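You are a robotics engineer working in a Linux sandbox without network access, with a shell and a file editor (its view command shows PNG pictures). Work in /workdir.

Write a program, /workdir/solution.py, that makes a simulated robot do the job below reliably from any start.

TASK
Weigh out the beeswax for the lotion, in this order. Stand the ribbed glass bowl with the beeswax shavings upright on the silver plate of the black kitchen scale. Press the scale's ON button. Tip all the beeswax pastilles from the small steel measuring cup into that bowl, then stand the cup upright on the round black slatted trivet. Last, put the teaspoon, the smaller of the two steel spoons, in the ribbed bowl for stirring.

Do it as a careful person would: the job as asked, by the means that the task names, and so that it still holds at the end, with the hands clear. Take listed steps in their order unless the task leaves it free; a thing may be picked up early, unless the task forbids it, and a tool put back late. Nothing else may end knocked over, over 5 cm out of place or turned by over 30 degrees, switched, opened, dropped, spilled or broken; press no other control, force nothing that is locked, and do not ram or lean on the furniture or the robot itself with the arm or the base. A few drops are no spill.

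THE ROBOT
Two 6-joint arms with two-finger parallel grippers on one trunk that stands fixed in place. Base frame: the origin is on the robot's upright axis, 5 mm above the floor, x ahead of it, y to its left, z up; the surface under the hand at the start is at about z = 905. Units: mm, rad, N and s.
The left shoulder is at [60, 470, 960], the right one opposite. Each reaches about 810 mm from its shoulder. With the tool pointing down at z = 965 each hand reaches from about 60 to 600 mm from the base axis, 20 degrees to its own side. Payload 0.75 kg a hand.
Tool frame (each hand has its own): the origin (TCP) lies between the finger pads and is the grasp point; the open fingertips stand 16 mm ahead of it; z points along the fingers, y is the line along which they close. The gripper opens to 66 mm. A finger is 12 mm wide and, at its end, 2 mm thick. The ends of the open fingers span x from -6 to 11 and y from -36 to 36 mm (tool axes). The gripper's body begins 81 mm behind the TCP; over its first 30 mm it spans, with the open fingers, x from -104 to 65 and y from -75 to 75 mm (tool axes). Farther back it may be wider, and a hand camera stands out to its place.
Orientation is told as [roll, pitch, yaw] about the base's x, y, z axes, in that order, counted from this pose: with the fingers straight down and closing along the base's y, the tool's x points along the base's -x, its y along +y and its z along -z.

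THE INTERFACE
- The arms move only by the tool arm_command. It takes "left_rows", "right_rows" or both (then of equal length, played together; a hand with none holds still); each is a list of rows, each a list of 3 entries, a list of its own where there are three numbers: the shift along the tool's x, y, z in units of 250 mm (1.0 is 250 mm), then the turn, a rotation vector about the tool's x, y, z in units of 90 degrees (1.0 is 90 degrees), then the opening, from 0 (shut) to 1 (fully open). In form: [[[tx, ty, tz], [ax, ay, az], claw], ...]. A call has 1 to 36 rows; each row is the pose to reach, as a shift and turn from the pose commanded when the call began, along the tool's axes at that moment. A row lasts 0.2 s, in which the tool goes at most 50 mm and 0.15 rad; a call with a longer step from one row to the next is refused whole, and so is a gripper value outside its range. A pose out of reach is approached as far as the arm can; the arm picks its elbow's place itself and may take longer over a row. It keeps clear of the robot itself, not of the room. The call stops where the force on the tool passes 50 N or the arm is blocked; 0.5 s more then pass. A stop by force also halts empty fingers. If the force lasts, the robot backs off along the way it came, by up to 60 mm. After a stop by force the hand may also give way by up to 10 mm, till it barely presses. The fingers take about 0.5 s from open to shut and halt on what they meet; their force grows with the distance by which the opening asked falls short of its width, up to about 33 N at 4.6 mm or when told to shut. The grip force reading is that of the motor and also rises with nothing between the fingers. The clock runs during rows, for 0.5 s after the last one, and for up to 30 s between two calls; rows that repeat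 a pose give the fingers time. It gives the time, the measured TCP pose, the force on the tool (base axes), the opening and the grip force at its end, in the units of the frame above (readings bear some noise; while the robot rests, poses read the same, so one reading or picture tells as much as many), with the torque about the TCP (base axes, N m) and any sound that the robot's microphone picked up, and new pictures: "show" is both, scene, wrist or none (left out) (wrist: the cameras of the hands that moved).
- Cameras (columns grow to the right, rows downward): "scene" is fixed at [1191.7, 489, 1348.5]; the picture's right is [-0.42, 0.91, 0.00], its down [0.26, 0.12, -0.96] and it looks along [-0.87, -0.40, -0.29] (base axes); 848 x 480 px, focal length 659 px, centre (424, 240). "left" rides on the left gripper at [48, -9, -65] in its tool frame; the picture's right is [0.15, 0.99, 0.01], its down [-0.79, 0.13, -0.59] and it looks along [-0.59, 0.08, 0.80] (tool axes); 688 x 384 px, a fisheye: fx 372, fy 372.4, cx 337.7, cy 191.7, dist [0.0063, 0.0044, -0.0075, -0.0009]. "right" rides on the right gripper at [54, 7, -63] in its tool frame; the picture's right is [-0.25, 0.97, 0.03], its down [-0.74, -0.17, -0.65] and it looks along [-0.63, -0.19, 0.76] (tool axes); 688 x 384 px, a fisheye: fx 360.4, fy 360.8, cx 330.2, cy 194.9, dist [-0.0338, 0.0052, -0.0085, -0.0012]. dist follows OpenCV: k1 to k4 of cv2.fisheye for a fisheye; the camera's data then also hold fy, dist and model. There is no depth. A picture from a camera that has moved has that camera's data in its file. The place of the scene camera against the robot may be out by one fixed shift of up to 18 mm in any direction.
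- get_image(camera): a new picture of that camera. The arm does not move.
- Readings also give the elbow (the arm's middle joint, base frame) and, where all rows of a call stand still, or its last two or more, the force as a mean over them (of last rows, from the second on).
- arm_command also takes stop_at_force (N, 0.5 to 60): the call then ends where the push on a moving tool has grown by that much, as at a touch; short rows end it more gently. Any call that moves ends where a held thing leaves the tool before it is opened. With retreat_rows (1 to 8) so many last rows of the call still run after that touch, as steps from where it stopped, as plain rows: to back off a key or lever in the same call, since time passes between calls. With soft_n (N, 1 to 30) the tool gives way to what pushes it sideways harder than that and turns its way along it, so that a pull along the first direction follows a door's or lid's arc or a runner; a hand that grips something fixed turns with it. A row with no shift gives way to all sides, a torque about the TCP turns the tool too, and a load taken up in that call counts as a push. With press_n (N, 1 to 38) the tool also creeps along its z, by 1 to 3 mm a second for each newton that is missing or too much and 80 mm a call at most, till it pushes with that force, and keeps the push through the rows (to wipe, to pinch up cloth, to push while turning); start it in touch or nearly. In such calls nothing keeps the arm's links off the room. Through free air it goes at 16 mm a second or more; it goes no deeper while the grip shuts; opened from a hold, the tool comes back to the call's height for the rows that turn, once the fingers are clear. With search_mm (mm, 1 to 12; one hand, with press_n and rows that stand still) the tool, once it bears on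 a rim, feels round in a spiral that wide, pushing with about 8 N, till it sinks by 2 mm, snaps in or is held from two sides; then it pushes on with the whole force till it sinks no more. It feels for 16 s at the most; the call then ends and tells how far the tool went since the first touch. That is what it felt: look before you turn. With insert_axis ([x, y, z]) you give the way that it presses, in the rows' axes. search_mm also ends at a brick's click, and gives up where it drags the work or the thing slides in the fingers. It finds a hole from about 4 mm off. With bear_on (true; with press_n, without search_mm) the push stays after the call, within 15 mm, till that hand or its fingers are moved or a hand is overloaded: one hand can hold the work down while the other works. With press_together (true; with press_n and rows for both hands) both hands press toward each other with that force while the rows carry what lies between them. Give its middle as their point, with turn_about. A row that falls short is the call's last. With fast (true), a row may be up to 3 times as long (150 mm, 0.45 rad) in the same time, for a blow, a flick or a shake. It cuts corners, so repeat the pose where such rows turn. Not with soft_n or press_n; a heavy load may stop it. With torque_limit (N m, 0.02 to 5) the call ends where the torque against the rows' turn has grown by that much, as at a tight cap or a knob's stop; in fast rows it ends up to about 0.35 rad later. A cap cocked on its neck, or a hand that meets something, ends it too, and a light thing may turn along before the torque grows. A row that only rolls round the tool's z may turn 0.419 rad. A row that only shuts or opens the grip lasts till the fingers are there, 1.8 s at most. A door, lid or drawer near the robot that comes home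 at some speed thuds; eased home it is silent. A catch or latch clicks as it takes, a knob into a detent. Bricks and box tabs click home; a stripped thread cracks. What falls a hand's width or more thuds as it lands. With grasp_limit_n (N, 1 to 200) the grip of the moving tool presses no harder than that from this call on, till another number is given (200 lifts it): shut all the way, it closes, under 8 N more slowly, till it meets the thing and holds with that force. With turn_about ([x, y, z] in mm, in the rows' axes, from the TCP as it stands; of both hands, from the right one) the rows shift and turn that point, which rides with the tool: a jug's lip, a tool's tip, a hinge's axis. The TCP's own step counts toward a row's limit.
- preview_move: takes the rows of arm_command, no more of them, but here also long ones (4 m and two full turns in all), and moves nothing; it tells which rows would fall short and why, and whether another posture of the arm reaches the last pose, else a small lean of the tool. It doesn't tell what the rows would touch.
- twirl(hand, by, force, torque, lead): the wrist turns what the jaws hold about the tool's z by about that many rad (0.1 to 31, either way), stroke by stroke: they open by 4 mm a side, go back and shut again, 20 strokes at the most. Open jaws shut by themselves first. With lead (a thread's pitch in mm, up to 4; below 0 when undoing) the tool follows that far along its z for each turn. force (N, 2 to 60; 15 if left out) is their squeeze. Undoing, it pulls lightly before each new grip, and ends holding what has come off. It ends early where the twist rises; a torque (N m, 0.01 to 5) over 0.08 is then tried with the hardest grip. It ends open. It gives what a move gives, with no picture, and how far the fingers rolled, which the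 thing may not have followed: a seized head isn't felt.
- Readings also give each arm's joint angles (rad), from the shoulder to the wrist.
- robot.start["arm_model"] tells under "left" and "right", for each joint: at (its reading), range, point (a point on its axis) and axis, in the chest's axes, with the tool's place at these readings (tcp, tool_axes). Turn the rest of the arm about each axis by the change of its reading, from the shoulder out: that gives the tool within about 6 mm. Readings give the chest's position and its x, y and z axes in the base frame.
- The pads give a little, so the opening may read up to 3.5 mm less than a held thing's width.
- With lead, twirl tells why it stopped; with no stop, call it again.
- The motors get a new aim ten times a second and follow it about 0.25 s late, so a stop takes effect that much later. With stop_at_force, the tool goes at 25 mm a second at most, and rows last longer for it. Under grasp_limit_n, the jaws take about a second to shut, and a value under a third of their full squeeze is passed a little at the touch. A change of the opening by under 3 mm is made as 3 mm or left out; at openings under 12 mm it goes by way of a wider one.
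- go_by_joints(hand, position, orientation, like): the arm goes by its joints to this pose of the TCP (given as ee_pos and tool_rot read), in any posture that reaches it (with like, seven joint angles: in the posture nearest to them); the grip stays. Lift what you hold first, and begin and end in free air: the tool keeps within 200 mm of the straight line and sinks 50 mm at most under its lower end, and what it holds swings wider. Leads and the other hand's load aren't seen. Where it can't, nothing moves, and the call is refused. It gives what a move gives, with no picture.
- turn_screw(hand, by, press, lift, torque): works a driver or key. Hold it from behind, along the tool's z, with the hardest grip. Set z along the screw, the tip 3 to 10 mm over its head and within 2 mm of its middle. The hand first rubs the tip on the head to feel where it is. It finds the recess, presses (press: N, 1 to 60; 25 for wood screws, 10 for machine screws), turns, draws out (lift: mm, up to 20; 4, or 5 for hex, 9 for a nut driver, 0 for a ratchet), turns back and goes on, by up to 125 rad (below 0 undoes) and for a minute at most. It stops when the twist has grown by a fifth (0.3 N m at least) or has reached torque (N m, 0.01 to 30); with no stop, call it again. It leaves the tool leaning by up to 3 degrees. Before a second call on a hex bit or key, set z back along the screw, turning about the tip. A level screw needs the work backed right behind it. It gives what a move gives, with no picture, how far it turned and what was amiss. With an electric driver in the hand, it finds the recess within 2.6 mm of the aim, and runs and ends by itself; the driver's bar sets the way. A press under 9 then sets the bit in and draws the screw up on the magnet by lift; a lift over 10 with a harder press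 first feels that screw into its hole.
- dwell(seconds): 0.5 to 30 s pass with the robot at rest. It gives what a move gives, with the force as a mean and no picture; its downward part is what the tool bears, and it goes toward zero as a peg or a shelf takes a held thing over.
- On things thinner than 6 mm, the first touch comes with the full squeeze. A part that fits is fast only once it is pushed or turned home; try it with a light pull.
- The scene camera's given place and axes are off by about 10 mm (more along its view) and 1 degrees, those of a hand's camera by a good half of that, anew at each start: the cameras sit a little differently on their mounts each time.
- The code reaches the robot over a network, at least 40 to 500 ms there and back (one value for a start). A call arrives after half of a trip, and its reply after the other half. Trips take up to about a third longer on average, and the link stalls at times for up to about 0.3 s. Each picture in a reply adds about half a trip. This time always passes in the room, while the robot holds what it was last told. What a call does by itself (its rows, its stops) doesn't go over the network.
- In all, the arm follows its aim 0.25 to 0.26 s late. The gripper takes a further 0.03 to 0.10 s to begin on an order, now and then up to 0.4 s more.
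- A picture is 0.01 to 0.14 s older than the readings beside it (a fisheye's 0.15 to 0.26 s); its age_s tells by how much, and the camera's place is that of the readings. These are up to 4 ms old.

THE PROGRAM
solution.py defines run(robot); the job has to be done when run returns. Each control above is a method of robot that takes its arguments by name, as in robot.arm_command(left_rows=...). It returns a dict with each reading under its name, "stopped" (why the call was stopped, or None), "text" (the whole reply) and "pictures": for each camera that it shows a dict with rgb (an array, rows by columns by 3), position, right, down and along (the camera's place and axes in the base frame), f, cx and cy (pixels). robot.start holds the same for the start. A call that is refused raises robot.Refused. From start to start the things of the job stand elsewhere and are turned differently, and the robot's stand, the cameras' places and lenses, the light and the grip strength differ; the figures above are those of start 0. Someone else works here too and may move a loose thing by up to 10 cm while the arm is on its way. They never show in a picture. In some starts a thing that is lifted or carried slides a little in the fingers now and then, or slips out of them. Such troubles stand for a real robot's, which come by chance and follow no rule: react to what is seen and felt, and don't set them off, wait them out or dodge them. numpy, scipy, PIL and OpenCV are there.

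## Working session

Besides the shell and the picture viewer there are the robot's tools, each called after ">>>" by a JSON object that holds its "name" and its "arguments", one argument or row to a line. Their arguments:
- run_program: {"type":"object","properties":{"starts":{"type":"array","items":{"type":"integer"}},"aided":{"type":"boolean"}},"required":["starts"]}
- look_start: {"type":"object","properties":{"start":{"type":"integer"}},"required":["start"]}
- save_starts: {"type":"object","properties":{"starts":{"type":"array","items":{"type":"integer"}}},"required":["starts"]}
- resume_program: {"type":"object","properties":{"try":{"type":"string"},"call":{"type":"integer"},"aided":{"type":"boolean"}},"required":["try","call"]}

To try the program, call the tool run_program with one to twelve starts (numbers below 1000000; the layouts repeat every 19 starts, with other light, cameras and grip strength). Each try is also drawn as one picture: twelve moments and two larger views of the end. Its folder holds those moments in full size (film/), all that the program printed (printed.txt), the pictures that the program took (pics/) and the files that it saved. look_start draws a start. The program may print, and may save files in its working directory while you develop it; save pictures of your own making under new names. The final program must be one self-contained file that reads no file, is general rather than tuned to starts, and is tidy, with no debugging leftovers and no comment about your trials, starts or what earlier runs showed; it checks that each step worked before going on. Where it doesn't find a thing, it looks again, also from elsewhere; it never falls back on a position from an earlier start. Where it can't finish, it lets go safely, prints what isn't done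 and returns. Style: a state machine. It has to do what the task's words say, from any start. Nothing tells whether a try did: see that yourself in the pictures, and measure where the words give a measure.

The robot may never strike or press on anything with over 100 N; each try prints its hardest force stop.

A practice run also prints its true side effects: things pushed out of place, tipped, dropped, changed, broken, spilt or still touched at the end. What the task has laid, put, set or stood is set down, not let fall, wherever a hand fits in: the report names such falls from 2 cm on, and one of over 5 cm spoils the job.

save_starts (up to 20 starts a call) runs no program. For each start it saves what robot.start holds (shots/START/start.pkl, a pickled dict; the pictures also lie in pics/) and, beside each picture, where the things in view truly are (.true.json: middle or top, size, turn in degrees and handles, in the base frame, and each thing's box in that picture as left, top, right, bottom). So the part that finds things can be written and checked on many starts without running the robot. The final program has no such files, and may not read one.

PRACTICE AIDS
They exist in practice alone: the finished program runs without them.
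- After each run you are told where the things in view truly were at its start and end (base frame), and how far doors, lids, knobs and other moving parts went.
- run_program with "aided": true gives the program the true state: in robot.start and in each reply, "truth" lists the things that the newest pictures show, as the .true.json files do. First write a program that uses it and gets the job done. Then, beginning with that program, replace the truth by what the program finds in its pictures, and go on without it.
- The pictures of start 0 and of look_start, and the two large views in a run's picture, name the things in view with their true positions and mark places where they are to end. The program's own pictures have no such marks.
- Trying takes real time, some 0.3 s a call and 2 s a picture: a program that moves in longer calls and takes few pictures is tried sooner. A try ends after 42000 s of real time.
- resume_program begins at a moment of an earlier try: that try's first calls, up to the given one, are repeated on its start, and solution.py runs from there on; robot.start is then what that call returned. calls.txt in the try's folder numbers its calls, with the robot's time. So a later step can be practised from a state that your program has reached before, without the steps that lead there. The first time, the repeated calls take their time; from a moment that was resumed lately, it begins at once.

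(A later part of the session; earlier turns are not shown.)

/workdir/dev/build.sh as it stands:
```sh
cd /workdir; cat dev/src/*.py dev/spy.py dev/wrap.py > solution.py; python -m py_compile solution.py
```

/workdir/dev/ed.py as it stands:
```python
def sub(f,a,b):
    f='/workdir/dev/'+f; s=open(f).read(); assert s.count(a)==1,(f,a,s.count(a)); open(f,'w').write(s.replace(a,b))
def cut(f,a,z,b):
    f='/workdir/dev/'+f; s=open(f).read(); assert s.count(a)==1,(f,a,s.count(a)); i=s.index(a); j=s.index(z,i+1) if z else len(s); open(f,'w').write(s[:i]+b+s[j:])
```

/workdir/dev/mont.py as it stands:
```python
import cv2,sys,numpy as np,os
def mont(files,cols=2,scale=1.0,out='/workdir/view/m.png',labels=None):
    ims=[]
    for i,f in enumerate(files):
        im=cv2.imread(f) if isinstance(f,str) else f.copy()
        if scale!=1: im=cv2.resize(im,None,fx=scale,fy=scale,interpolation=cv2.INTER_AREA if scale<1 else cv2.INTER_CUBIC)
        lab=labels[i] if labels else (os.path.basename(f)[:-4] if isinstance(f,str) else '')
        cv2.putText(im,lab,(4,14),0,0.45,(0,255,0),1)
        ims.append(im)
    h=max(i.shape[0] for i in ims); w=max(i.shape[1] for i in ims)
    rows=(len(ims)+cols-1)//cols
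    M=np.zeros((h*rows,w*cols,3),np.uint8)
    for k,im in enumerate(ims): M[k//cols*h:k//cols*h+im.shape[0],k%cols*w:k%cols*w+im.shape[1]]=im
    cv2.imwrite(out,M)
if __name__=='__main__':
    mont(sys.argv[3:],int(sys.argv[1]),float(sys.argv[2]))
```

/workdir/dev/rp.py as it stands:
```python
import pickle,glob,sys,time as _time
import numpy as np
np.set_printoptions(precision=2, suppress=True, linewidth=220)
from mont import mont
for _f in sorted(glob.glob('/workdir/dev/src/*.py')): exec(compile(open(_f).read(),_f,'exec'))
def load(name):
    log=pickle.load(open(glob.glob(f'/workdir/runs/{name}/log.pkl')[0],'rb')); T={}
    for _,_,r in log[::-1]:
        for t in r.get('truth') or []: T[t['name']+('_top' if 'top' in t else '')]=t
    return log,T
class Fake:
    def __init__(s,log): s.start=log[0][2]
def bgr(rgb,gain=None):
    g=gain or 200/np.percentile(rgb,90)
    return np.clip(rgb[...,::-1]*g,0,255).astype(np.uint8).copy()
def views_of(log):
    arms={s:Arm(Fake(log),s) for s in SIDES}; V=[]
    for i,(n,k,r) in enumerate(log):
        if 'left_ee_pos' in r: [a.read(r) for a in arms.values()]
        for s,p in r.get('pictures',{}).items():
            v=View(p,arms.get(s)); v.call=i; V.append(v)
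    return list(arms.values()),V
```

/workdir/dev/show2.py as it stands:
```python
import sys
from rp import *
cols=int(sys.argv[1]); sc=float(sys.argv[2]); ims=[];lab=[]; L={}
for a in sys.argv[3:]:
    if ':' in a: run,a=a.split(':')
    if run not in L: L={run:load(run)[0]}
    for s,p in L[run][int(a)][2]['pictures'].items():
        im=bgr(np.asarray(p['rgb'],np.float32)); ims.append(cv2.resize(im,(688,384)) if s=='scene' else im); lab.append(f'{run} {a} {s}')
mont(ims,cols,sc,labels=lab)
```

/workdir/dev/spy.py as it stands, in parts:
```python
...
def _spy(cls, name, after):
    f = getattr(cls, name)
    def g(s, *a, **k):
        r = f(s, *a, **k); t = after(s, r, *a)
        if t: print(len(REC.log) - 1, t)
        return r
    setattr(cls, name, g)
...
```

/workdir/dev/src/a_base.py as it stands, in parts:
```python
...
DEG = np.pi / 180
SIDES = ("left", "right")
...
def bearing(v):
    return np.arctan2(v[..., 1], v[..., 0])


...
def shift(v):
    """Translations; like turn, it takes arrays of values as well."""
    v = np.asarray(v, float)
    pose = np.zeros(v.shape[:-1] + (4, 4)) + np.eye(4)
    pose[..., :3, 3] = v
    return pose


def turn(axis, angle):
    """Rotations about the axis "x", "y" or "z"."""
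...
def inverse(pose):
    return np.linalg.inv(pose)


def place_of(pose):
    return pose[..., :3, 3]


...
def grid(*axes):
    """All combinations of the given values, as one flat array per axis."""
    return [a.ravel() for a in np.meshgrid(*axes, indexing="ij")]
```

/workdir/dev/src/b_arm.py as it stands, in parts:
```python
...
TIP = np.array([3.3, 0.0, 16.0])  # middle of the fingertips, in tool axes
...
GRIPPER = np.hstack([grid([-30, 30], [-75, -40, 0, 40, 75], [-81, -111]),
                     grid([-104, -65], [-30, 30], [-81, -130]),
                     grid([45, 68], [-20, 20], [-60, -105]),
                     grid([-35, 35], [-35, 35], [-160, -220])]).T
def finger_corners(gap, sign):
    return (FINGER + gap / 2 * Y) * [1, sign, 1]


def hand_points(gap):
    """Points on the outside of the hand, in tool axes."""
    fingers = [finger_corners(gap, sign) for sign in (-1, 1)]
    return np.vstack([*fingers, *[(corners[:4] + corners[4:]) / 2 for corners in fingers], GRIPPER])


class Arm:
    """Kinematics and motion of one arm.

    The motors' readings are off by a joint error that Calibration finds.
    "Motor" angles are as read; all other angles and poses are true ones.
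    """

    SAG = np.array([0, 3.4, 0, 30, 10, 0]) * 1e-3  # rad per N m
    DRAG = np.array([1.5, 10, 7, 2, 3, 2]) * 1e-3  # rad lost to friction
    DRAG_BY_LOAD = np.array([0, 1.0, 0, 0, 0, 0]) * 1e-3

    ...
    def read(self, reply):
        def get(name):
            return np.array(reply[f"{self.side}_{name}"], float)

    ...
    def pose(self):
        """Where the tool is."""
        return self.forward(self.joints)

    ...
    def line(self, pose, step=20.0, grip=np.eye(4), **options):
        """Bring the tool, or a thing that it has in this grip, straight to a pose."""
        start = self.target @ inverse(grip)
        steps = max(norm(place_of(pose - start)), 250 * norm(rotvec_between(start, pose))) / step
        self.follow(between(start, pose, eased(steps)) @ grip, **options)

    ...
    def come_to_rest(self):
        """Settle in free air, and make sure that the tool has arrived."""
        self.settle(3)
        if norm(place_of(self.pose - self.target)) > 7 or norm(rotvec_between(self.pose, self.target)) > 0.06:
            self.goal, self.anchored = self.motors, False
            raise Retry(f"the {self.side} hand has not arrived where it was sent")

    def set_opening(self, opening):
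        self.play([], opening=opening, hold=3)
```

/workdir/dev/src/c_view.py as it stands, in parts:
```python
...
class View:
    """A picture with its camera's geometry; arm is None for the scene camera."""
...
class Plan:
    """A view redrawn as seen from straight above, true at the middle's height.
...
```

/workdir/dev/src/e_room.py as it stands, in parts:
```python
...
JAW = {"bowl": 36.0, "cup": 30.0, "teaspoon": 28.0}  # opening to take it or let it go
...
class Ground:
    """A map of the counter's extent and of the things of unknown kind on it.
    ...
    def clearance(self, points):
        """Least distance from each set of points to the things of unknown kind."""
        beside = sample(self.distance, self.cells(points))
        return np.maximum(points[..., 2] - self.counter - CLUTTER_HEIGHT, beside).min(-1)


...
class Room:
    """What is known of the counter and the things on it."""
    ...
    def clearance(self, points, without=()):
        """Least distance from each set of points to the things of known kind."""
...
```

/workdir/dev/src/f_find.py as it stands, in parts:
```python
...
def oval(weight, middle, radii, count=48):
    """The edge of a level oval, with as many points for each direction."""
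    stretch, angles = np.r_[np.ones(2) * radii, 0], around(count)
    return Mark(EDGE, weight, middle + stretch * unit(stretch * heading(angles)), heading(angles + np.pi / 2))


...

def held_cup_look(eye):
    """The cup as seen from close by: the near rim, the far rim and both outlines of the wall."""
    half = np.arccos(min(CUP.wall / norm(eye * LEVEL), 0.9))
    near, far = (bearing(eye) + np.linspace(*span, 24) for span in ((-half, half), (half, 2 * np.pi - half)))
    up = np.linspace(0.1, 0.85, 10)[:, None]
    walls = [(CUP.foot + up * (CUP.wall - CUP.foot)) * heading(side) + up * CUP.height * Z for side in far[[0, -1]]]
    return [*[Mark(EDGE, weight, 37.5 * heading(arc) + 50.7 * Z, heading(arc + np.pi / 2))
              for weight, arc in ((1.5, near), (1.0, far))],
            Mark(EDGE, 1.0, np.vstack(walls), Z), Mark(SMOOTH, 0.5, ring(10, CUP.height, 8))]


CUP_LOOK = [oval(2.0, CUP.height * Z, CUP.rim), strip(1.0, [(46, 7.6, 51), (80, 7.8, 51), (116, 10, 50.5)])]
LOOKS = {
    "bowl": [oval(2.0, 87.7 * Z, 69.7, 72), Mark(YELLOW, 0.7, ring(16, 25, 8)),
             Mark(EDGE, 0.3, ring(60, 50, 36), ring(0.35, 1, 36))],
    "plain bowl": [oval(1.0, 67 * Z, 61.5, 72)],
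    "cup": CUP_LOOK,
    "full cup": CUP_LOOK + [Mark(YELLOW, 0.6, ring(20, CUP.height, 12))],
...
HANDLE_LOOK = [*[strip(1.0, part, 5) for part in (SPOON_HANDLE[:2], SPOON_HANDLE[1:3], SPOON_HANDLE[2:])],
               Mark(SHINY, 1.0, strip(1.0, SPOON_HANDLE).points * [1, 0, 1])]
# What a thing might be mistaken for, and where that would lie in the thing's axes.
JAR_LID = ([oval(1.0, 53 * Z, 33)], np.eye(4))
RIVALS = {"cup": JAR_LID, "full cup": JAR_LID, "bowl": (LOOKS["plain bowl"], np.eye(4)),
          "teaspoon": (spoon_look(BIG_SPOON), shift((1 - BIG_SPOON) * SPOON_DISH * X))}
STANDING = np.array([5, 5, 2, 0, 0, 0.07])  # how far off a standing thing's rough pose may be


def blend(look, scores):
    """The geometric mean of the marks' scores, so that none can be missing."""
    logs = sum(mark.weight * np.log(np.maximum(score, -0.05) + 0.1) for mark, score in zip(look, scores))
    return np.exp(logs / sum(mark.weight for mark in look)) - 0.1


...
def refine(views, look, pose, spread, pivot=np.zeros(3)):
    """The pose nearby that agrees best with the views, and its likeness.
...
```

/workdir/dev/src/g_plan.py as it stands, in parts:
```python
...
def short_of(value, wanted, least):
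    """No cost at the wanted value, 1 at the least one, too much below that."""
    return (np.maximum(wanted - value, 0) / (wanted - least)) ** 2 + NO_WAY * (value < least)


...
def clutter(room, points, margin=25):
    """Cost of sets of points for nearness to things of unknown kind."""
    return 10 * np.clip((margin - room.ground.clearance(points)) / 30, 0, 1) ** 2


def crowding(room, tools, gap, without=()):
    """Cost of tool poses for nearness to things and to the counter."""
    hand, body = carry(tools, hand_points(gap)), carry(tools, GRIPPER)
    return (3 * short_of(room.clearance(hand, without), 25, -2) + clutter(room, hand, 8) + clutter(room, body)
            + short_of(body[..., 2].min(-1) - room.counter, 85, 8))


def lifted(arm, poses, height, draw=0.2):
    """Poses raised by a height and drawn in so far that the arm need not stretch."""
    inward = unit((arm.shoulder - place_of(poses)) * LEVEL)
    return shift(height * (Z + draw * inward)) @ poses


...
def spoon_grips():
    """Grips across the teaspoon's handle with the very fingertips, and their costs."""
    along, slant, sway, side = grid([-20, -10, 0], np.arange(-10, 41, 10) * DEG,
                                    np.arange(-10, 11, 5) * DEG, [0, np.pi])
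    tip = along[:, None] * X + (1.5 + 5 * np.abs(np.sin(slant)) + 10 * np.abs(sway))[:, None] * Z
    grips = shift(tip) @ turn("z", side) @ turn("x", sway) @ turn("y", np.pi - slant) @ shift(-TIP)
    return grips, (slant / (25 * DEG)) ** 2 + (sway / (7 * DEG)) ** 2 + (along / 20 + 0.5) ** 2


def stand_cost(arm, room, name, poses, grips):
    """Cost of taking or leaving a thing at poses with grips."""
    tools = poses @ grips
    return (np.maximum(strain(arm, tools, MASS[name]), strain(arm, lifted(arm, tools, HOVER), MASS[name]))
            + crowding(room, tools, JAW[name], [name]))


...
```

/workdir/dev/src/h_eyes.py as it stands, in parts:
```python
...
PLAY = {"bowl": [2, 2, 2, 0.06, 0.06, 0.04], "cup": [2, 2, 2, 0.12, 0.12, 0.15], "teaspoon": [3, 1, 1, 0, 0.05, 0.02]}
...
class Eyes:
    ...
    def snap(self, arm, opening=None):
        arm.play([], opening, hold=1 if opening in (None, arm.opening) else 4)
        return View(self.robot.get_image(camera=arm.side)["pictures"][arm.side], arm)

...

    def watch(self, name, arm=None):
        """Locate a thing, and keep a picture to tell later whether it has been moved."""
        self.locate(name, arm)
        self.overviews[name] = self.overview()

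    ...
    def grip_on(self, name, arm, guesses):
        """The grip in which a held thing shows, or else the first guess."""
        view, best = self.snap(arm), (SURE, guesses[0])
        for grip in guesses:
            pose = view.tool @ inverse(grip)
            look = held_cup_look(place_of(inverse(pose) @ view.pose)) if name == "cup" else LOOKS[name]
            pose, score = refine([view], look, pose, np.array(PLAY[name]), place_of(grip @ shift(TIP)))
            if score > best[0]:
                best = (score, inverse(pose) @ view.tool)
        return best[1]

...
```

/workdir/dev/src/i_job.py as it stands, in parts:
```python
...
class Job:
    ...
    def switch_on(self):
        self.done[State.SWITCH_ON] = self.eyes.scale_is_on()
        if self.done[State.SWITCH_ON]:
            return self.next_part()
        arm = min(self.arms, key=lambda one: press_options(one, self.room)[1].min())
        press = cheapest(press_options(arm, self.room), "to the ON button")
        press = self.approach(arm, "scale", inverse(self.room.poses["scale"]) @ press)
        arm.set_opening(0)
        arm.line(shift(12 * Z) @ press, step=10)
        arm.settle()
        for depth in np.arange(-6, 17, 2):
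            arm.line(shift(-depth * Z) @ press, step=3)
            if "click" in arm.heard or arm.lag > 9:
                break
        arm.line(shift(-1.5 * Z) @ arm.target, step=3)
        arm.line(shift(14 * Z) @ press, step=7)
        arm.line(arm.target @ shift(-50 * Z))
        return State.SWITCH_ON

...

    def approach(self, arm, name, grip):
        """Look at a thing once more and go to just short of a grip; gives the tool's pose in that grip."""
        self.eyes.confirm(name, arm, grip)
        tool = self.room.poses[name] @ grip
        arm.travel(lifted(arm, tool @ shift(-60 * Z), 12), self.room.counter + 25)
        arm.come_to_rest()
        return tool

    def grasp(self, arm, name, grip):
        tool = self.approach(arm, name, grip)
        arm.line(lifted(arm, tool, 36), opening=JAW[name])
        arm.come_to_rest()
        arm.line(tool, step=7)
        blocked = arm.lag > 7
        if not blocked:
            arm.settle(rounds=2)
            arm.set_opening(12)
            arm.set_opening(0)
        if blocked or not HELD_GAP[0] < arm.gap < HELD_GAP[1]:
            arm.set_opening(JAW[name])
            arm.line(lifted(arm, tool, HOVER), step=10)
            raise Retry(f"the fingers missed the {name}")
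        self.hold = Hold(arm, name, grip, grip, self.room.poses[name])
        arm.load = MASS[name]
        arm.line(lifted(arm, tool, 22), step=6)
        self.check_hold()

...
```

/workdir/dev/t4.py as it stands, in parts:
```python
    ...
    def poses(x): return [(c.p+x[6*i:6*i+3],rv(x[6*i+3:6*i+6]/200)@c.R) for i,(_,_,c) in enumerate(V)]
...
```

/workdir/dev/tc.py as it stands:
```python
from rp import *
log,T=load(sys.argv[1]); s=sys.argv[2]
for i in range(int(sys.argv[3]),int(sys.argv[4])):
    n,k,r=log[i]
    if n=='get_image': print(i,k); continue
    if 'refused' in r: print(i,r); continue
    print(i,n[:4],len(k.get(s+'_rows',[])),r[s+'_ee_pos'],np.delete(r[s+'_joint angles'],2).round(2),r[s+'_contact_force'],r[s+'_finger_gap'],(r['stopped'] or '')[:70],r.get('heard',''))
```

>>> {"name": "run_program", "arguments": {
  "starts": [19]
}}

```text
start 19: the program ran to its end; ended at 609 s after 333 calls; force stops 0; side effects: none; picture: runs/016_start19/film.png
truly, at the start (base frame, mm): ribbed glass bowl middle [513.0, -118.0, 950.0], turned -86.0 degrees; scale plate top [456.0, 38.0, 924.0], turned -101.0 degrees; scale power button middle [393.0, 98.0, 924.0], slid to -0.0 (shut 0.0, open 2.0); measuring cup middle [672.0, 136.0, 931.0], turned 80.0 degrees; trivet top [379.0, 246.0, 923.0], turned 101.0 degrees; teaspoon middle [367.0, -95.0, 912.0], turned 10.0 degrees; pot holder middle [382.0, 483.0, 911.0], turned -111.0 degrees; spoon middle [423.0, -598.0, 914.0], turned 110.0 degrees; tea tree bottle cap middle [463.0, -327.0, 965.0], turned -95.0 degrees; lavender bottle cap middle [462.0, -286.0, 965.0], turned -67.0 degrees; tea tree oil bottle middle [463.0, -327.0, 936.0], turned -95.0 degrees; trivet middle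 [379.0, 246.0, 914.0], turned 101.0 degrees; hot plate dial middle [577.0, 376.0, 972.0], turned to 0.0 degrees (shut 0.0, open 165.0); timer dial middle [540.0, -640.0, 952.0], turned to 0.0 degrees (shut 0.0, open 355.0); coconut oil bowl middle [412.0, -209.0, 939.0], turned -86.0 degrees; coconut oil lump middle [436.0, -217.0, 917.0]
truly, at the end (base frame, mm): ribbed glass bowl middle [455.0, 46.0, 969.0], turned -55.0 degrees; scale plate top [456.0, 38.0, 924.0], turned -101.0 degrees; scale power button middle [393.0, 98.0, 924.0], slid to -0.0 (shut 0.0, open 2.0); measuring cup middle [357.0, 280.0, 949.0], turned 123.0 degrees; trivet top [379.0, 246.0, 923.0], turned 101.0 degrees; teaspoon middle [471.0, 56.0, 977.0], turned -142.0 degrees; pot holder middle [382.0, 483.0, 911.0], turned -111.0 degrees; tea tree bottle cap middle [463.0, -327.0, 965.0], turned -95.0 degrees; spoon middle [423.0, -598.0, 914.0], turned 110.0 degrees; lavender bottle cap middle [462.0, -286.0, 965.0], turned -67.0 degrees; tea tree oil bottle middle [463.0, -327.0, 936.0], turned -95.0 degrees; lavender oil bottle middle [462.0, -286.0, 936.0], turned -67.0 degrees; coconut oil bowl middle [403.0, -231.0, 939.0], turned -82.0 degrees; trivet middle [379.0, 246.0, 914.0], turned 101.0 degrees; hot plate dial middle [577.0, 376.0, 972.0], turned to 0.0 degrees (shut 0.0, open 165.0); coconut oil lump middle [418.0, -254.0, 916.0]
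truly, parts that move: scale power button slides from 0 (shut) to 2 (open) mm: -0 at the start, -0 to 1.5 on the way, -0 at the end; hot plate dial turns from 0 (shut) to 165 (open) degrees: 0 at the start, 0 to 0 on the way, 0 at the end; timer dial turns from 0 (shut) to 355 (open) degrees: 0 at the start, 0 to 0 on the way, 0 at the end; scale tare button slides from 0 (shut) to 2 (open) mm: -0 at the start, -0 to -0 on the way, -0 at the end; top island chest drawer slides from 0 (shut) to 475 (open) mm: 0 at the start, 0 to 0 on the way, 0 at the end
The job is done.
cpu 99
```

```bash
cd /workdir && cut -c1-150 runs/016_start19/log.txt
```

```text
51   counter 905.5 misfit 0.37 cross 0/22
51   see teaspoon l16 0.42(372 -97 906|11 t0) 0.38(523 448 905|87 t0) 0.36(385 -46 905|-63 t0)
54   see teaspoon r1 0.65(371 -97 906|9 t0) 0.45(391 -49 904|-59 t0) 0.41(458 -61 905|-146 t0)
58   see teaspoon l1 0.28(547 456 905|64 t0) 0.27(610 544 905|179 t0)
58   see bowl l16 0.52(518 -123 906|0 t0) 0.49(508 -130 918|-1 t0) 0.49(511 -128 910|2 t0)
62   see bowl r1 0.54(515 -125 916|3 t0) 0.53(520 -123 906|0 t0)
62   see full cup l16 0.33(655 76 908|79 t0) 0.32(638 82 921|78 t0) 0.26(264 -343 905|80 t0)
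66   see full cup l1 0.65(655 76 905|78 t0) 0.62(653 80 918|79 t0)
66   see scale l16 0.48(443 24 925|-12 t0) 0.31(395 241 924|19 t0) 0.26(322 231 924|-170 t0)
69   see scale l1 0.75(445 23 925|-13 t0) 0.17(455 60 924|72 t0) 0.14(419 66 925|83 t0)
69   see trivet l16 0.60(371 234 923|95 t0) 0.48(380 238 921|94 t0) 0.46(380 230 921|90 t0)
72   see trivet l1 0.63(371 234 923|-76 t0) 0.33(347 237 921|99 t0) 0.32(393 243 922|98 t0)
72   counter 908.0 misfit 0.40 cross 1/34
72   see teaspoon r1 0.65(368 -96 909|9 t0) 0.45(388 -47 907|-58 t0) 0.42(461 -70 908|-158 t0)
72   see bowl r1 0.53(517 -120 908|1 t0) 0.37(514 -129 924|-1 t0)
72   see cup l1 0.61(664 93 907|79 t0) 0.56(662 97 920|80 t0) 0.18(562 7 908|-89 t0)
72   see scale l1 0.76(455 34 927|-11 t0) 0.16(468 70 927|65 t0) 0.15(429 75 928|84 t0)
72   see trivet l1 0.63(377 243 926|104 t0) 0.33(353 245 923|-78 t0) 0.27(397 268 925|119 t0)
72   others (558 -264 907|0 t0) (409 -211 906|2 t0)
72 SURVEY -> TAKE_BOWL t=None cpu=59
76   see bowl r1 0.52(517 -120 909|2 t0) 0.37(515 -129 925|0 t0) 0.29(522 -128 926|0 t0)
79   see scale r1 0.75(457 34 927|-11 t0) 0.25(423 58 927|123 t0) 0.17(462 72 926|82 t0)
80   grasp bowl right slant 33 cost 0.0 clutter 86
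84   see bowl r1 0.65(515 -121 910|1 t0) 0.65(516 -122 911|-1 t0) 0.45(513 -139 926|0 t0)
96   held bowl gap 4.0 (508 -127 921|0 t3) turned [ 1.  3. -2.] 
96 TAKE_BOWL -> STAND_BOWL t=None cpu=62
98   held bowl gap 4.0 (508 -127 921|2 t3) turned [ 1.  3. -1.] 
104   held bowl gap 4.0 (453 33 932|27 t1) turned [ 1.  3. -1.] 
105   has_moved ('scale',) False
116 STAND_BOWL -> CHECK_BOWL t=218.8 cpu=64
120   see bowl l1 0.60(456 41 927|1 t0) 0.41(456 42 912|-1 t0) 0.35(469 29 909|0 t0)
120   see scale l1 0.52(455 34 926|-11 t0) 0.24(413 43 926|169 t0) 0.22(460 66 925|79 t0)
120   offset [1. 7. 1.]
120 CHECK_BOWL -> SWITCH_ON t=None cpu=65
123   see scale l1 0.57(454 35 928|-10 t0) 0.30(440 57 930|70 t0) 0.19(411 30 930|-163 t0)
123   scale_is_on () False
126   see scale l1 0.46(454 36 928|-10 t0) 0.17(468 60 927|56 t0) 0.08(431 57 928|62 t0)
   call 135 heard: click
138 SWITCH_ON -> SWITCH_ON t=258.4 cpu=68
141   see scale l1 0.59(454 35 928|-10 t0) 0.30(433 16 928|-97 t0) 0.23(415 46 929|155 t0)
141   scale_is_on () True
141 SWITCH_ON -> TAKE_CUP t=None cpu=69
144   see trivet l1 0.62(377 243 926|104 t0) 0.31(401 245 925|103 t0) 0.30(344 239 926|106 t0)
148   see cup l1 0.62(664 93 908|79 t0) 0.58(662 96 919|80 t0) 0.28(500 54 907|-101 t0)
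148   grasp cup left slant 50 cost 1.4 clutter 46
152   see cup l1 0.59(663 93 907|78 t0) 0.15(587 87 909|-136 t0) 0.12(598 74 926|70 t0)
163   held cup gap 3.0 (666 79 926|67 t20) turned [-13.  16.  -8.] 
169   held cup gap 3.0 (595 134 927|76 t10) turned [-20.  18.  -9.] 
184   see cup l1 0.66(594 135 909|69 t0) 0.61(593 138 920|69 t0) 0.39(474 59 924|-69 t0)
187   see bowl l1 0.63(455 42 927|-2 t0) 0.41(446 45 909|0 t0) 0.35(467 37 908|-2 t0)
188   grasp cup left slant 35 cost 0.2 clutter 73
191   see cup l1 0.15(567 152 909|-110 t0)
TAKE_CUP: the cup is not where it was
195   see trivet l1 0.62(377 243 926|104 t0) 0.32(355 244 925|105 t0) 0.25(396 268 925|112 t0)
199   see cup l1 0.65(593 137 909|68 t0) 0.60(592 138 921|68 t0)
202   see bowl l1 0.63(455 42 927|-1 t0) 0.63(454 42 927|-1 t0) 0.44(454 44 913|-1 t0)
203   grasp cup left slant 35 cost 0.2 clutter 71
206   see cup l1 0.63(594 135 906|67 t0) 0.26(479 80 906|-80 t0) 0.23(497 116 924|-86 t0)
215   held cup gap 5.3 (583 141 925|78 t4) turned [-2.  4. 10.] 
215 TAKE_CUP -> POUR t=None cpu=83
221   held cup gap 5.3 (382 75 1044|147 t1) turned [-2.  3. 15.] 
222   has_moved ('bowl',) False
225 POUR -> STAND_CUP t=426.7 cpu=83
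227   held cup gap 5.0 (387 74 1043|138 t1) turned [-3.  2. 10.] 
232   held cup gap 5.0 (376 244 937|141 t0) turned [-2.  4. 16.] 
233   has_moved ('trivet',) False
244 STAND_CUP -> CHECK_CUP t=450.4 cpu=85
247   see cup l1 0.51(377 241 926|121 t0) 0.41(375 247 907|121 t0) 0.30(405 118 927|-24 t0)
247   see trivet l1 0.47(377 243 926|112 t0) 0.23(390 287 925|119 t0) 0.23(345 246 925|89 t0)
247   offset [-0. -2. -0.]
250   see cup l1 0.55(377 241 927|122 t0) 0.42(384 245 907|126 t0) 0.31(320 150 926|102 t0)
250   cup_is_empty () True
250 CHECK_CUP -> TAKE_TEASPOON t=None cpu=87
254   see teaspoon r1 0.62(369 -96 908|9 t0) 0.41(387 -47 907|-59 t0) 0.37(454 -59 908|-146 t0)
257   see bowl r1 0.57(458 44 928|2 t0) 0.55(458 40 930|2 t0) 0.40(428 29 904|0 t0)
258   grasp teaspoon right slant 11 cost 0.4 clutter 92
261   see teaspoon r1 0.61(369 -96 908|9 t0) 0.41(387 -47 907|-61 t0) 0.40(459 -56 907|-142 t0)
TAKE_TEASPOON: the fingers missed the teaspoon
275   see teaspoon r1 0.62(431 -132 908|9 t0) 0.36(489 -170 908|106 t0) 0.34(430 -166 908|161 t0)
278   see teaspoon r1 0.49(431 -133 908|11 t0) 0.42(481 -170 907|97 t0)
281   see bowl r1 0.57(458 43 927|-1 t0) 0.56(458 42 927|0 t0) 0.42(430 29 903|-1 t0)
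282   grasp teaspoon right slant 10 cost 3.2 clutter 47
285   see teaspoon r1 0.61(432 -132 909|10 t0)
295   held teaspoon gap 5.0 (430 -137 928|10 t1) turned [-0. -2.  0.] 
295 TAKE_TEASPOON -> LAY_TEASPOON t=None cpu=94
299   held teaspoon gap 5.0 (467 47 1056|-139 t27) turned [-0. -2.  0.] KEPT
300   has_moved ('bowl',) False
318 LAY_TEASPOON -> CHECK_TEASPOON t=572.8 cpu=94
323   see bowl l1 0.63(455 42 926|0 t0) 0.62(456 42 927|0 t0) 0.41(455 41 909|-2 t0)
323   spoon_is_in_bowl () True
323 CHECK_TEASPOON -> REVIEW t=None cpu=95
326   see bowl l1 0.58(457 42 927|-1 t0) 0.35(473 43 906|0 t0)
326   see scale l1 0.43(455 36 927|-10 t0) 0.22(457 68 928|79 t0) 0.17(446 3 927|-97 t0)
326   offset [2. 6. 0.]
329   see scale l1 0.53(454 34 927|-11 t0) 0.17(441 76 926|65 t0) 0.17(399 61 930|168 t0)
329   scale_is_on () True
332   see cup l1 0.51(379 241 927|122 t0) 0.45(379 248 906|124 t0) 0.19(442 331 925|-81 t0)
332   see trivet l1 0.47(378 242 927|109 t0) 0.24(349 244 925|92 t0) 0.22(375 282 925|-60 t0)
332   offset [ 1. -1.  1.]
332 REVIEW -> DONE t=None cpu=99
The job is done.
cpu 99
```

View /workdir/runs/016_start19/film.png

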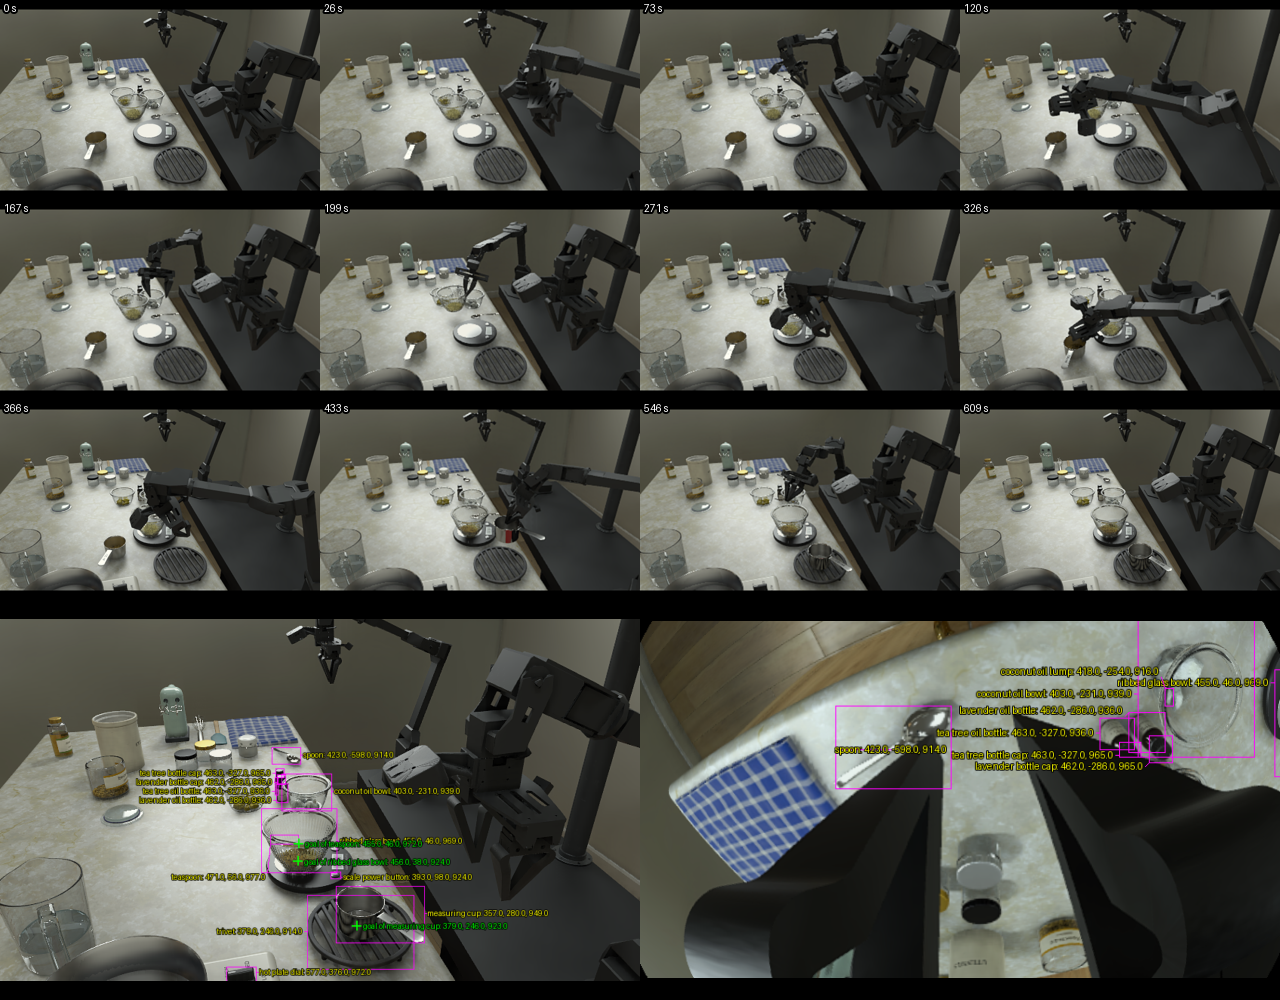

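```bash
cd /workdir/dev && python show2.py 3 0.7 016_start19:163 169 191 261 275 278 285 295 299 && python tc.py 016_start19 right 261 298 | cut -c1-120
```

```text
261 {'camera': 'right'}
262 arm_ 5 [381.6, -99.2, 993.9] [0.77 0.56 1.   0.21 1.69 0.63] [-17.3, -16.2, -7.1] 66.0  
263 arm_ 4 [367.3, -101.1, 957.1] [0.79 0.52 1.18 0.21 1.55 0.63] [17.4, 16.4, 2.8] 28.1  
264 arm_ 1 [367.3, -101.2, 958.2] [0.79 0.52 1.18 0.21 1.55 0.62] [2.4, 0.6, -5.6] 28.1  
265 arm_ 1 [369.9, -98.4, 963.3] [0.79 0.52 1.16 0.21 1.55 0.62] [-2.8, -4.0, -7.7] 28.1  
266 arm_ 8 [371.1, -95.0, 924.0] [0.79 0.57 1.21 0.21 1.46 0.61] [1.0, 0.4, 6.8] 28.1  
267 arm_ 1 [371.5, -94.5, 924.0] [0.79 0.57 1.21 0.21 1.46 0.62] [-9.6, -10.1, 5.2] 28.4  
268 arm_ 1 [372.2, -94.9, 923.9] [0.79 0.57 1.21 0.21 1.46 0.62] [-13.3, -13.6, 2.6] 28.1  
269 arm_ 3 [374.6, -94.4, 923.7] [0.79 0.57 1.21 0.2  1.45 0.61] [-9.9, -10.5, 0.1] 11.9  
270 arm_ 3 [374.8, -94.5, 923.2] [0.79 0.57 1.21 0.2  1.45 0.61] [-13.9, -13.5, -1.4] 0.0  
271 arm_ 3 [373.0, -92.1, 924.1] [0.8  0.57 1.21 0.21 1.45 0.61] [2.1, 3.8, 2.0] 27.1  
272 arm_ 7 [367.6, -101.2, 965.8] [0.79 0.52 1.15 0.2  1.57 0.63] [-2.0, -0.2, -9.0] 28.1  
273 arm_ 19 [369.4, -111.1, 1067.9] [0.64 0.47 0.98 0.56 1.8  1.1 ] [-15.9, -10.9, -7.4] 28.1  
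274 arm_ 4 [369.8, -111.5, 1067.4] [0.64 0.47 0.98 0.56 1.8  1.1 ] [-2.8, -3.3, -1.4] 66.0  
275 {'camera': 'right'}
276 arm_ 11 [414.6, -203.9, 1114.1] [0.34 0.29 1.17 0.74 1.74 0.86] [19.7, 6.0, 8.2] 66.0  
277 arm_ 1 [414.5, -203.9, 1114.0] [0.34 0.29 1.17 0.74 1.74 0.86] [18.3, 6.5, 7.4] 66.0  
278 {'camera': 'right'}
279 arm_ 15 [426.7, 2.3, 1139.7] [0.82 0.4  0.95 0.32 1.06 2.41] [-13.1, -16.2, -9.3] 66.0  
280 arm_ 1 [426.9, 2.4, 1139.7] [0.82 0.4  0.95 0.32 1.06 2.41] [-13.1, -16.8, -9.6] 66.0  
281 {'camera': 'right'}
282 {'camera': 'scene'}
283 arm_ 22 [396.1, -147.6, 1046.1] [0.65 0.45 1.   0.28 1.78 0.58] [-2.7, -2.6, 2.6] 66.0  
284 arm_ 1 [396.1, -147.6, 1046.1] [0.65 0.45 1.   0.28 1.78 0.58] [-2.6, -1.2, 3.4] 66.0  
285 {'camera': 'right'}
286 arm_ 8 [443.9, -129.5, 994.3] [0.68 0.76 0.64 0.13 1.91 0.54] [-23.5, -19.5, -10.5] 66.0  
287 arm_ 4 [429.7, -134.9, 957.7] [0.69 0.66 0.92 0.12 1.72 0.53] [22.3, 18.7, 4.3] 28.1  
288 arm_ 8 [434.2, -130.2, 924.2] [0.69 0.7  0.97 0.12 1.63 0.52] [1.6, 0.4, 5.7] 28.1  
289 arm_ 1 [434.9, -129.3, 922.1] [0.69 0.7  0.98 0.12 1.62 0.52] [4.9, 3.5, 9.2] 27.7  
290 arm_ 1 [434.8, -129.4, 922.2] [0.69 0.7  0.98 0.12 1.62 0.52] [-12.6, -10.2, -1.1] 28.1  
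291 arm_ 3 [435.1, -129.7, 922.1] [0.69 0.7  0.98 0.12 1.62 0.52] [-9.8, -7.3, -2.5] 12.2  
292 arm_ 3 [434.6, -130.1, 923.7] [0.69 0.7  0.97 0.12 1.63 0.52] [-20.7, -16.6, -0.4] 5.0  
293 arm_ 6 [431.3, -133.5, 941.9] [0.69 0.68 0.96 0.12 1.68 0.52] [0.9, 0.1, -7.5] 5.0  
294 arm_ 1 [431.3, -133.2, 942.9] [0.69 0.68 0.95 0.12 1.68 0.53] [-2.4, -2.1, -8.2] 5.0  
295 {'camera': 'right'}
296 arm_ 36 [457.5, 40.1, 1075.1] [ 0.95  0.64  0.72 -0.15  1.1  -2.85] [-5.9, -9.3, -1.5] 5.0  
297 arm_ 2 [458.2, 42.2, 1066.1] [ 0.95  0.66  0.72 -0.16  1.1  -2.84] [0.0, 0.0, 3.6] 5.0  
```

View /workdir/view/m.png

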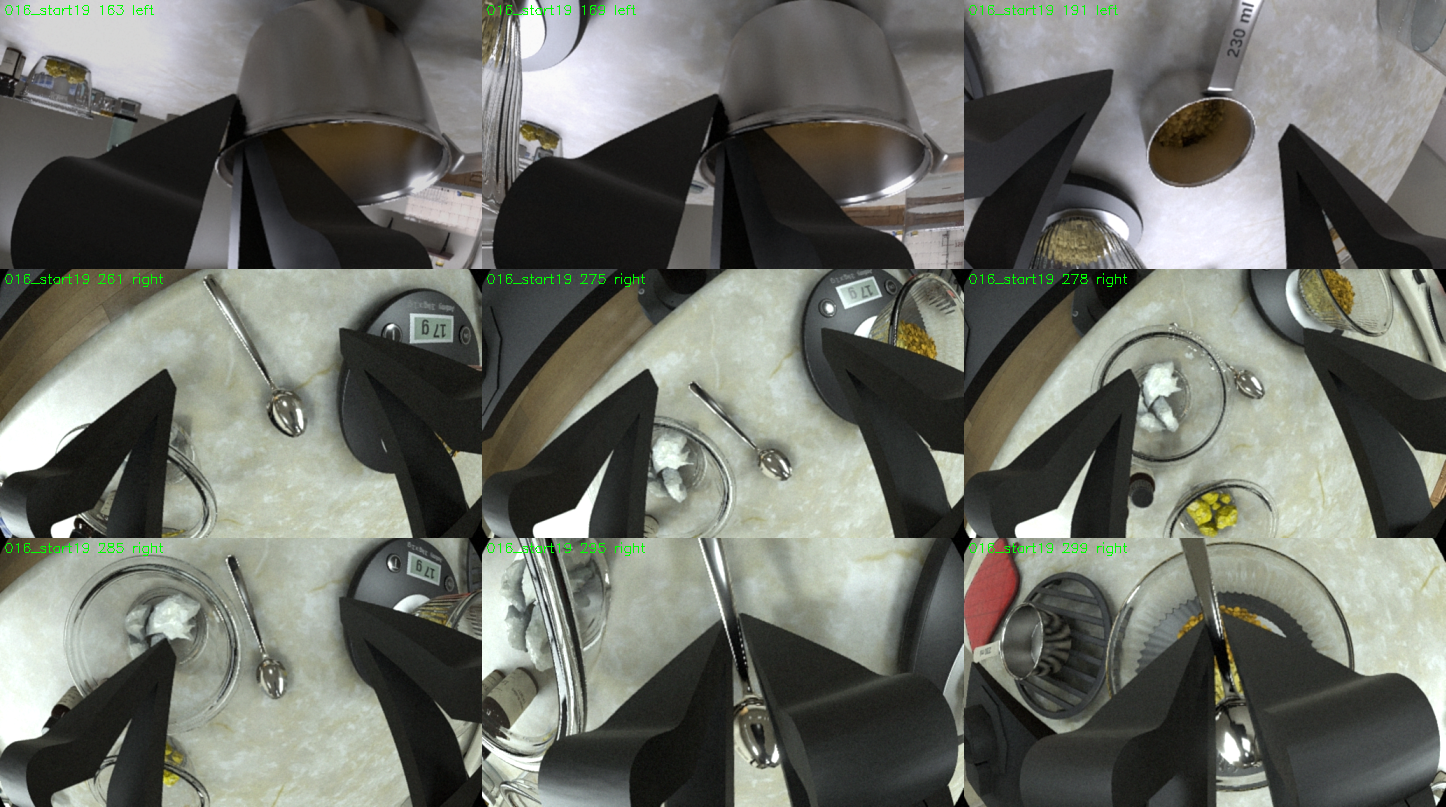

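```bash
cd /workdir/dev && cat > un.py <<'E'
from rp import *
import time
class Run:
    def __init__(s,name):
        d=sorted(glob.glob(f'/workdir/runs/*{name}' if '_' in name else f'/workdir/runs/*_start{name}'))[-1]
        s.log=pickle.load(open(d+'/log.pkl','rb')); s.R=R=pickle.load(open(d+'/room.pkl','rb')); s.text=open(d+'/log.txt').read()
        s.arms={x:Arm(Fake(s.log),x) for x in SIDES}
        for a,c in zip(s.arms.values(),R['cal']): a.offset,a.flex,a.mount=c
        g=Ground.__new__(Ground); g.counter,g.inside,g.distance=R['counter'],R['inside'],R['distance']; g.plan=Plan.__new__(Plan); g.plan.corner=R['corner']
        s.room=Room(R['counter'],dict(R['poses']),R['others'],g); s.z=R['counter']
    def view(s,i,load=0):
        n,k,r=s.log[i]; a=s.arms.get(k['camera'])
        if a: a.read(next(x for _,_,x in s.log[i::-1] if 'left_ee_pos' in x)); a.load=load
        return View(r['pictures'][k['camera']],a)
def P(pose): return '(%d %d %d|%d t%d)' % (*place_of(pose), bearing(pose[:3, 0]) / DEG, np.arccos(min(pose[2, 2], 1)) / DEG)
E
python - <<'E'
from un import *
r=Run('19')
for i in (285,295): print(i,[(P(p),round(s,2)) for p,s in [refine([r.view(i)],LOOKS['plain bowl'],shift([x,y,r.z]),STANDING*.4) for x,y in ((412,-209),(403,-231))]])
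v=r.view(191); p,s=refine([v],LOOKS['cup'],shift([594,135,r.z])@turn('z',1.2),STANDING); q,c=refine([v],JAR_LID[0],p,STANDING); print(P(p),s,P(q),c)
E
```

```text
285 [('(416 -213 906|0 t0)', np.float64(0.49)), ('(404 -230 907|0 t0)', np.float64(0.13))]
295 [('(410 -207 907|0 t0)', np.float64(0.36)), ('(397 -235 907|0 t0)', np.float64(0.58))]
(593 137 911|69 t0) 0.6385774153406516 (589 150 919|69 t0) 0.6687126016431905
```

```bash
cd /workdir/dev && python - <<'E'
from ed import *
cut('src/b_arm.py','    fingers = [finger_corners(gap, sign) for','\n\nclass Arm','''    outer = np.array([finger_corners(gap, sign)[1::2] for sign in (-1, 1)])
    return np.vstack([np.linspace(outer[:, :2], outer[:, 2:], 8).reshape(-1, 3), GRIPPER])
''')
f='src/f_find.py'
cut(f,'JAR_LID = ','          "teaspoon": (spoon','''RIVALS = {"full cup": ([oval(1.0, 53 * Z, 33)], np.eye(4)),  # a jar's lid
          "bowl": (LOOKS["plain bowl"], np.eye(4)),
''')
sub(f,'[5, 5, 2, 0, 0, 0.07]','[5, 5, 0.6, 0, 0, 0.07]')
f='src/g_plan.py'
sub(f,'''    return (3 * short_of(room.clearance(hand, without), 25, -2) + clutter(room, hand, 8) + clutter(room, body)
            + short_of''','''    free = room.clearance(hand, without)
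    return (8 * short_of(free, 25, -20) + np.maximum(-free, 0) + clutter(room, hand, 8) + clutter(room, body)
            + short_of''')
cut(f,'    along, slant, sway, side = grid','\n\ndef stand_cost','''    along, slant, sway, side = grid([-35, -20, -10, 0], np.arange(-10, 41, 10) * DEG,
                                    np.array([-20, -12, -6, 0, 6, 12, 20]) * DEG, [0, np.pi])
    tip = along[:, None] * X + (1.5 + 5 * np.abs(np.sin(slant)) + 10 * np.abs(sway))[:, None] * Z
    grips = shift(tip) @ turn("z", side) @ turn("x", sway) @ turn("y", np.pi - slant) @ shift(-TIP)
    return grips, (slant / (25 * DEG)) ** 2 + np.abs(sway / (7 * DEG)) ** 1.5 + (along / 20 + 0.5) ** 2
''')
f='src/h_eyes.py'
sub(f,'''    def watch(self''','''    def is_under(self, name, arm):
        """Whether a thing still shows in its place, right under the fingers."""
        view, pose = self.snap(arm), self.room.poses[name]
        return refine([view], close_look(name, pose, view), pose, np.array([2, 2, 2, 0, 0, 0.02]))[1] > 0.3

    def watch(self''')
sub(f,'''            look = held_cup_look(place_of(inverse(pose) @ view.pose)) if name == "cup" else LOOKS[name]
            pose, score = refine([view], look, pose, np.array(PLAY[name]), place_of(grip @ shift(TIP)))''','''            pose, score = refine([view], close_look(name, pose, view), pose, np.array(PLAY[name]),
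                                 place_of(grip @ shift(TIP)))''')
f='src/f_find.py'
s=open(f).read(); i=s.index('def held_cup_look'); j=s.index('CUP_LOOK = ['); body=s[i:j]; s=s[:i]+s[j:]
body=body.replace('''def held_cup_look(eye):
    """The cup as seen from close by: the near rim, the far rim and both outlines of the wall."""
''','''def close_look(name, pose, view):
    """What shows of a thing at the fingers; of the cup, the near rim, the far rim and the wall's outlines."""
    if name != "cup":
        return {"bowl": LOOKS["bowl"], "teaspoon": HANDLE_LOOK}[name]
    eye = place_of(inverse(pose) @ view.pose)
''')
s=s.replace('def blend(',body+'def blend('); open(f,'w').write(s)
f='src/i_job.py'
sub(f,'''@ press)
        arm.set_opening(0)
''','''@ press, 0)
''')
sub(f,'def approach(self, arm, name, grip):','def approach(self, arm, name, grip, opening):')
sub(f,'''        tool = self.room.poses[name] @ grip
''','''        tool = self.room.poses[name] @ grip
        arm.set_opening(opening)
''')
sub(f,'''        tool = self.approach(arm, name, grip)
        arm.line(lifted(arm, tool, 36), opening=JAW[name])
        arm.come_to_rest()
''','''        for _ in range(2):
            tool = self.approach(arm, name, grip, JAW[name])
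            arm.line(lifted(arm, tool, 36))
            arm.come_to_rest()
            if self.eyes.is_under(name, arm):
                break
''')
open('spy.py','a').write('''_refine = refine
def refine(*a):
    global _last
    _last = _refine(*a); return _last
_spy(Eyes, 'is_under', lambda s, r, n, a: f'  is_under {n} {r} {_last[1]:.2f} {place_of(_last[0] - s.room.poses[n]).round()}')
_spy(Eyes, 'spoon_is_in_bowl', lambda s, r: f'  spoon score {_last[1]:.2f}')
''')
E
sh build.sh
```

```text
(no output)
```

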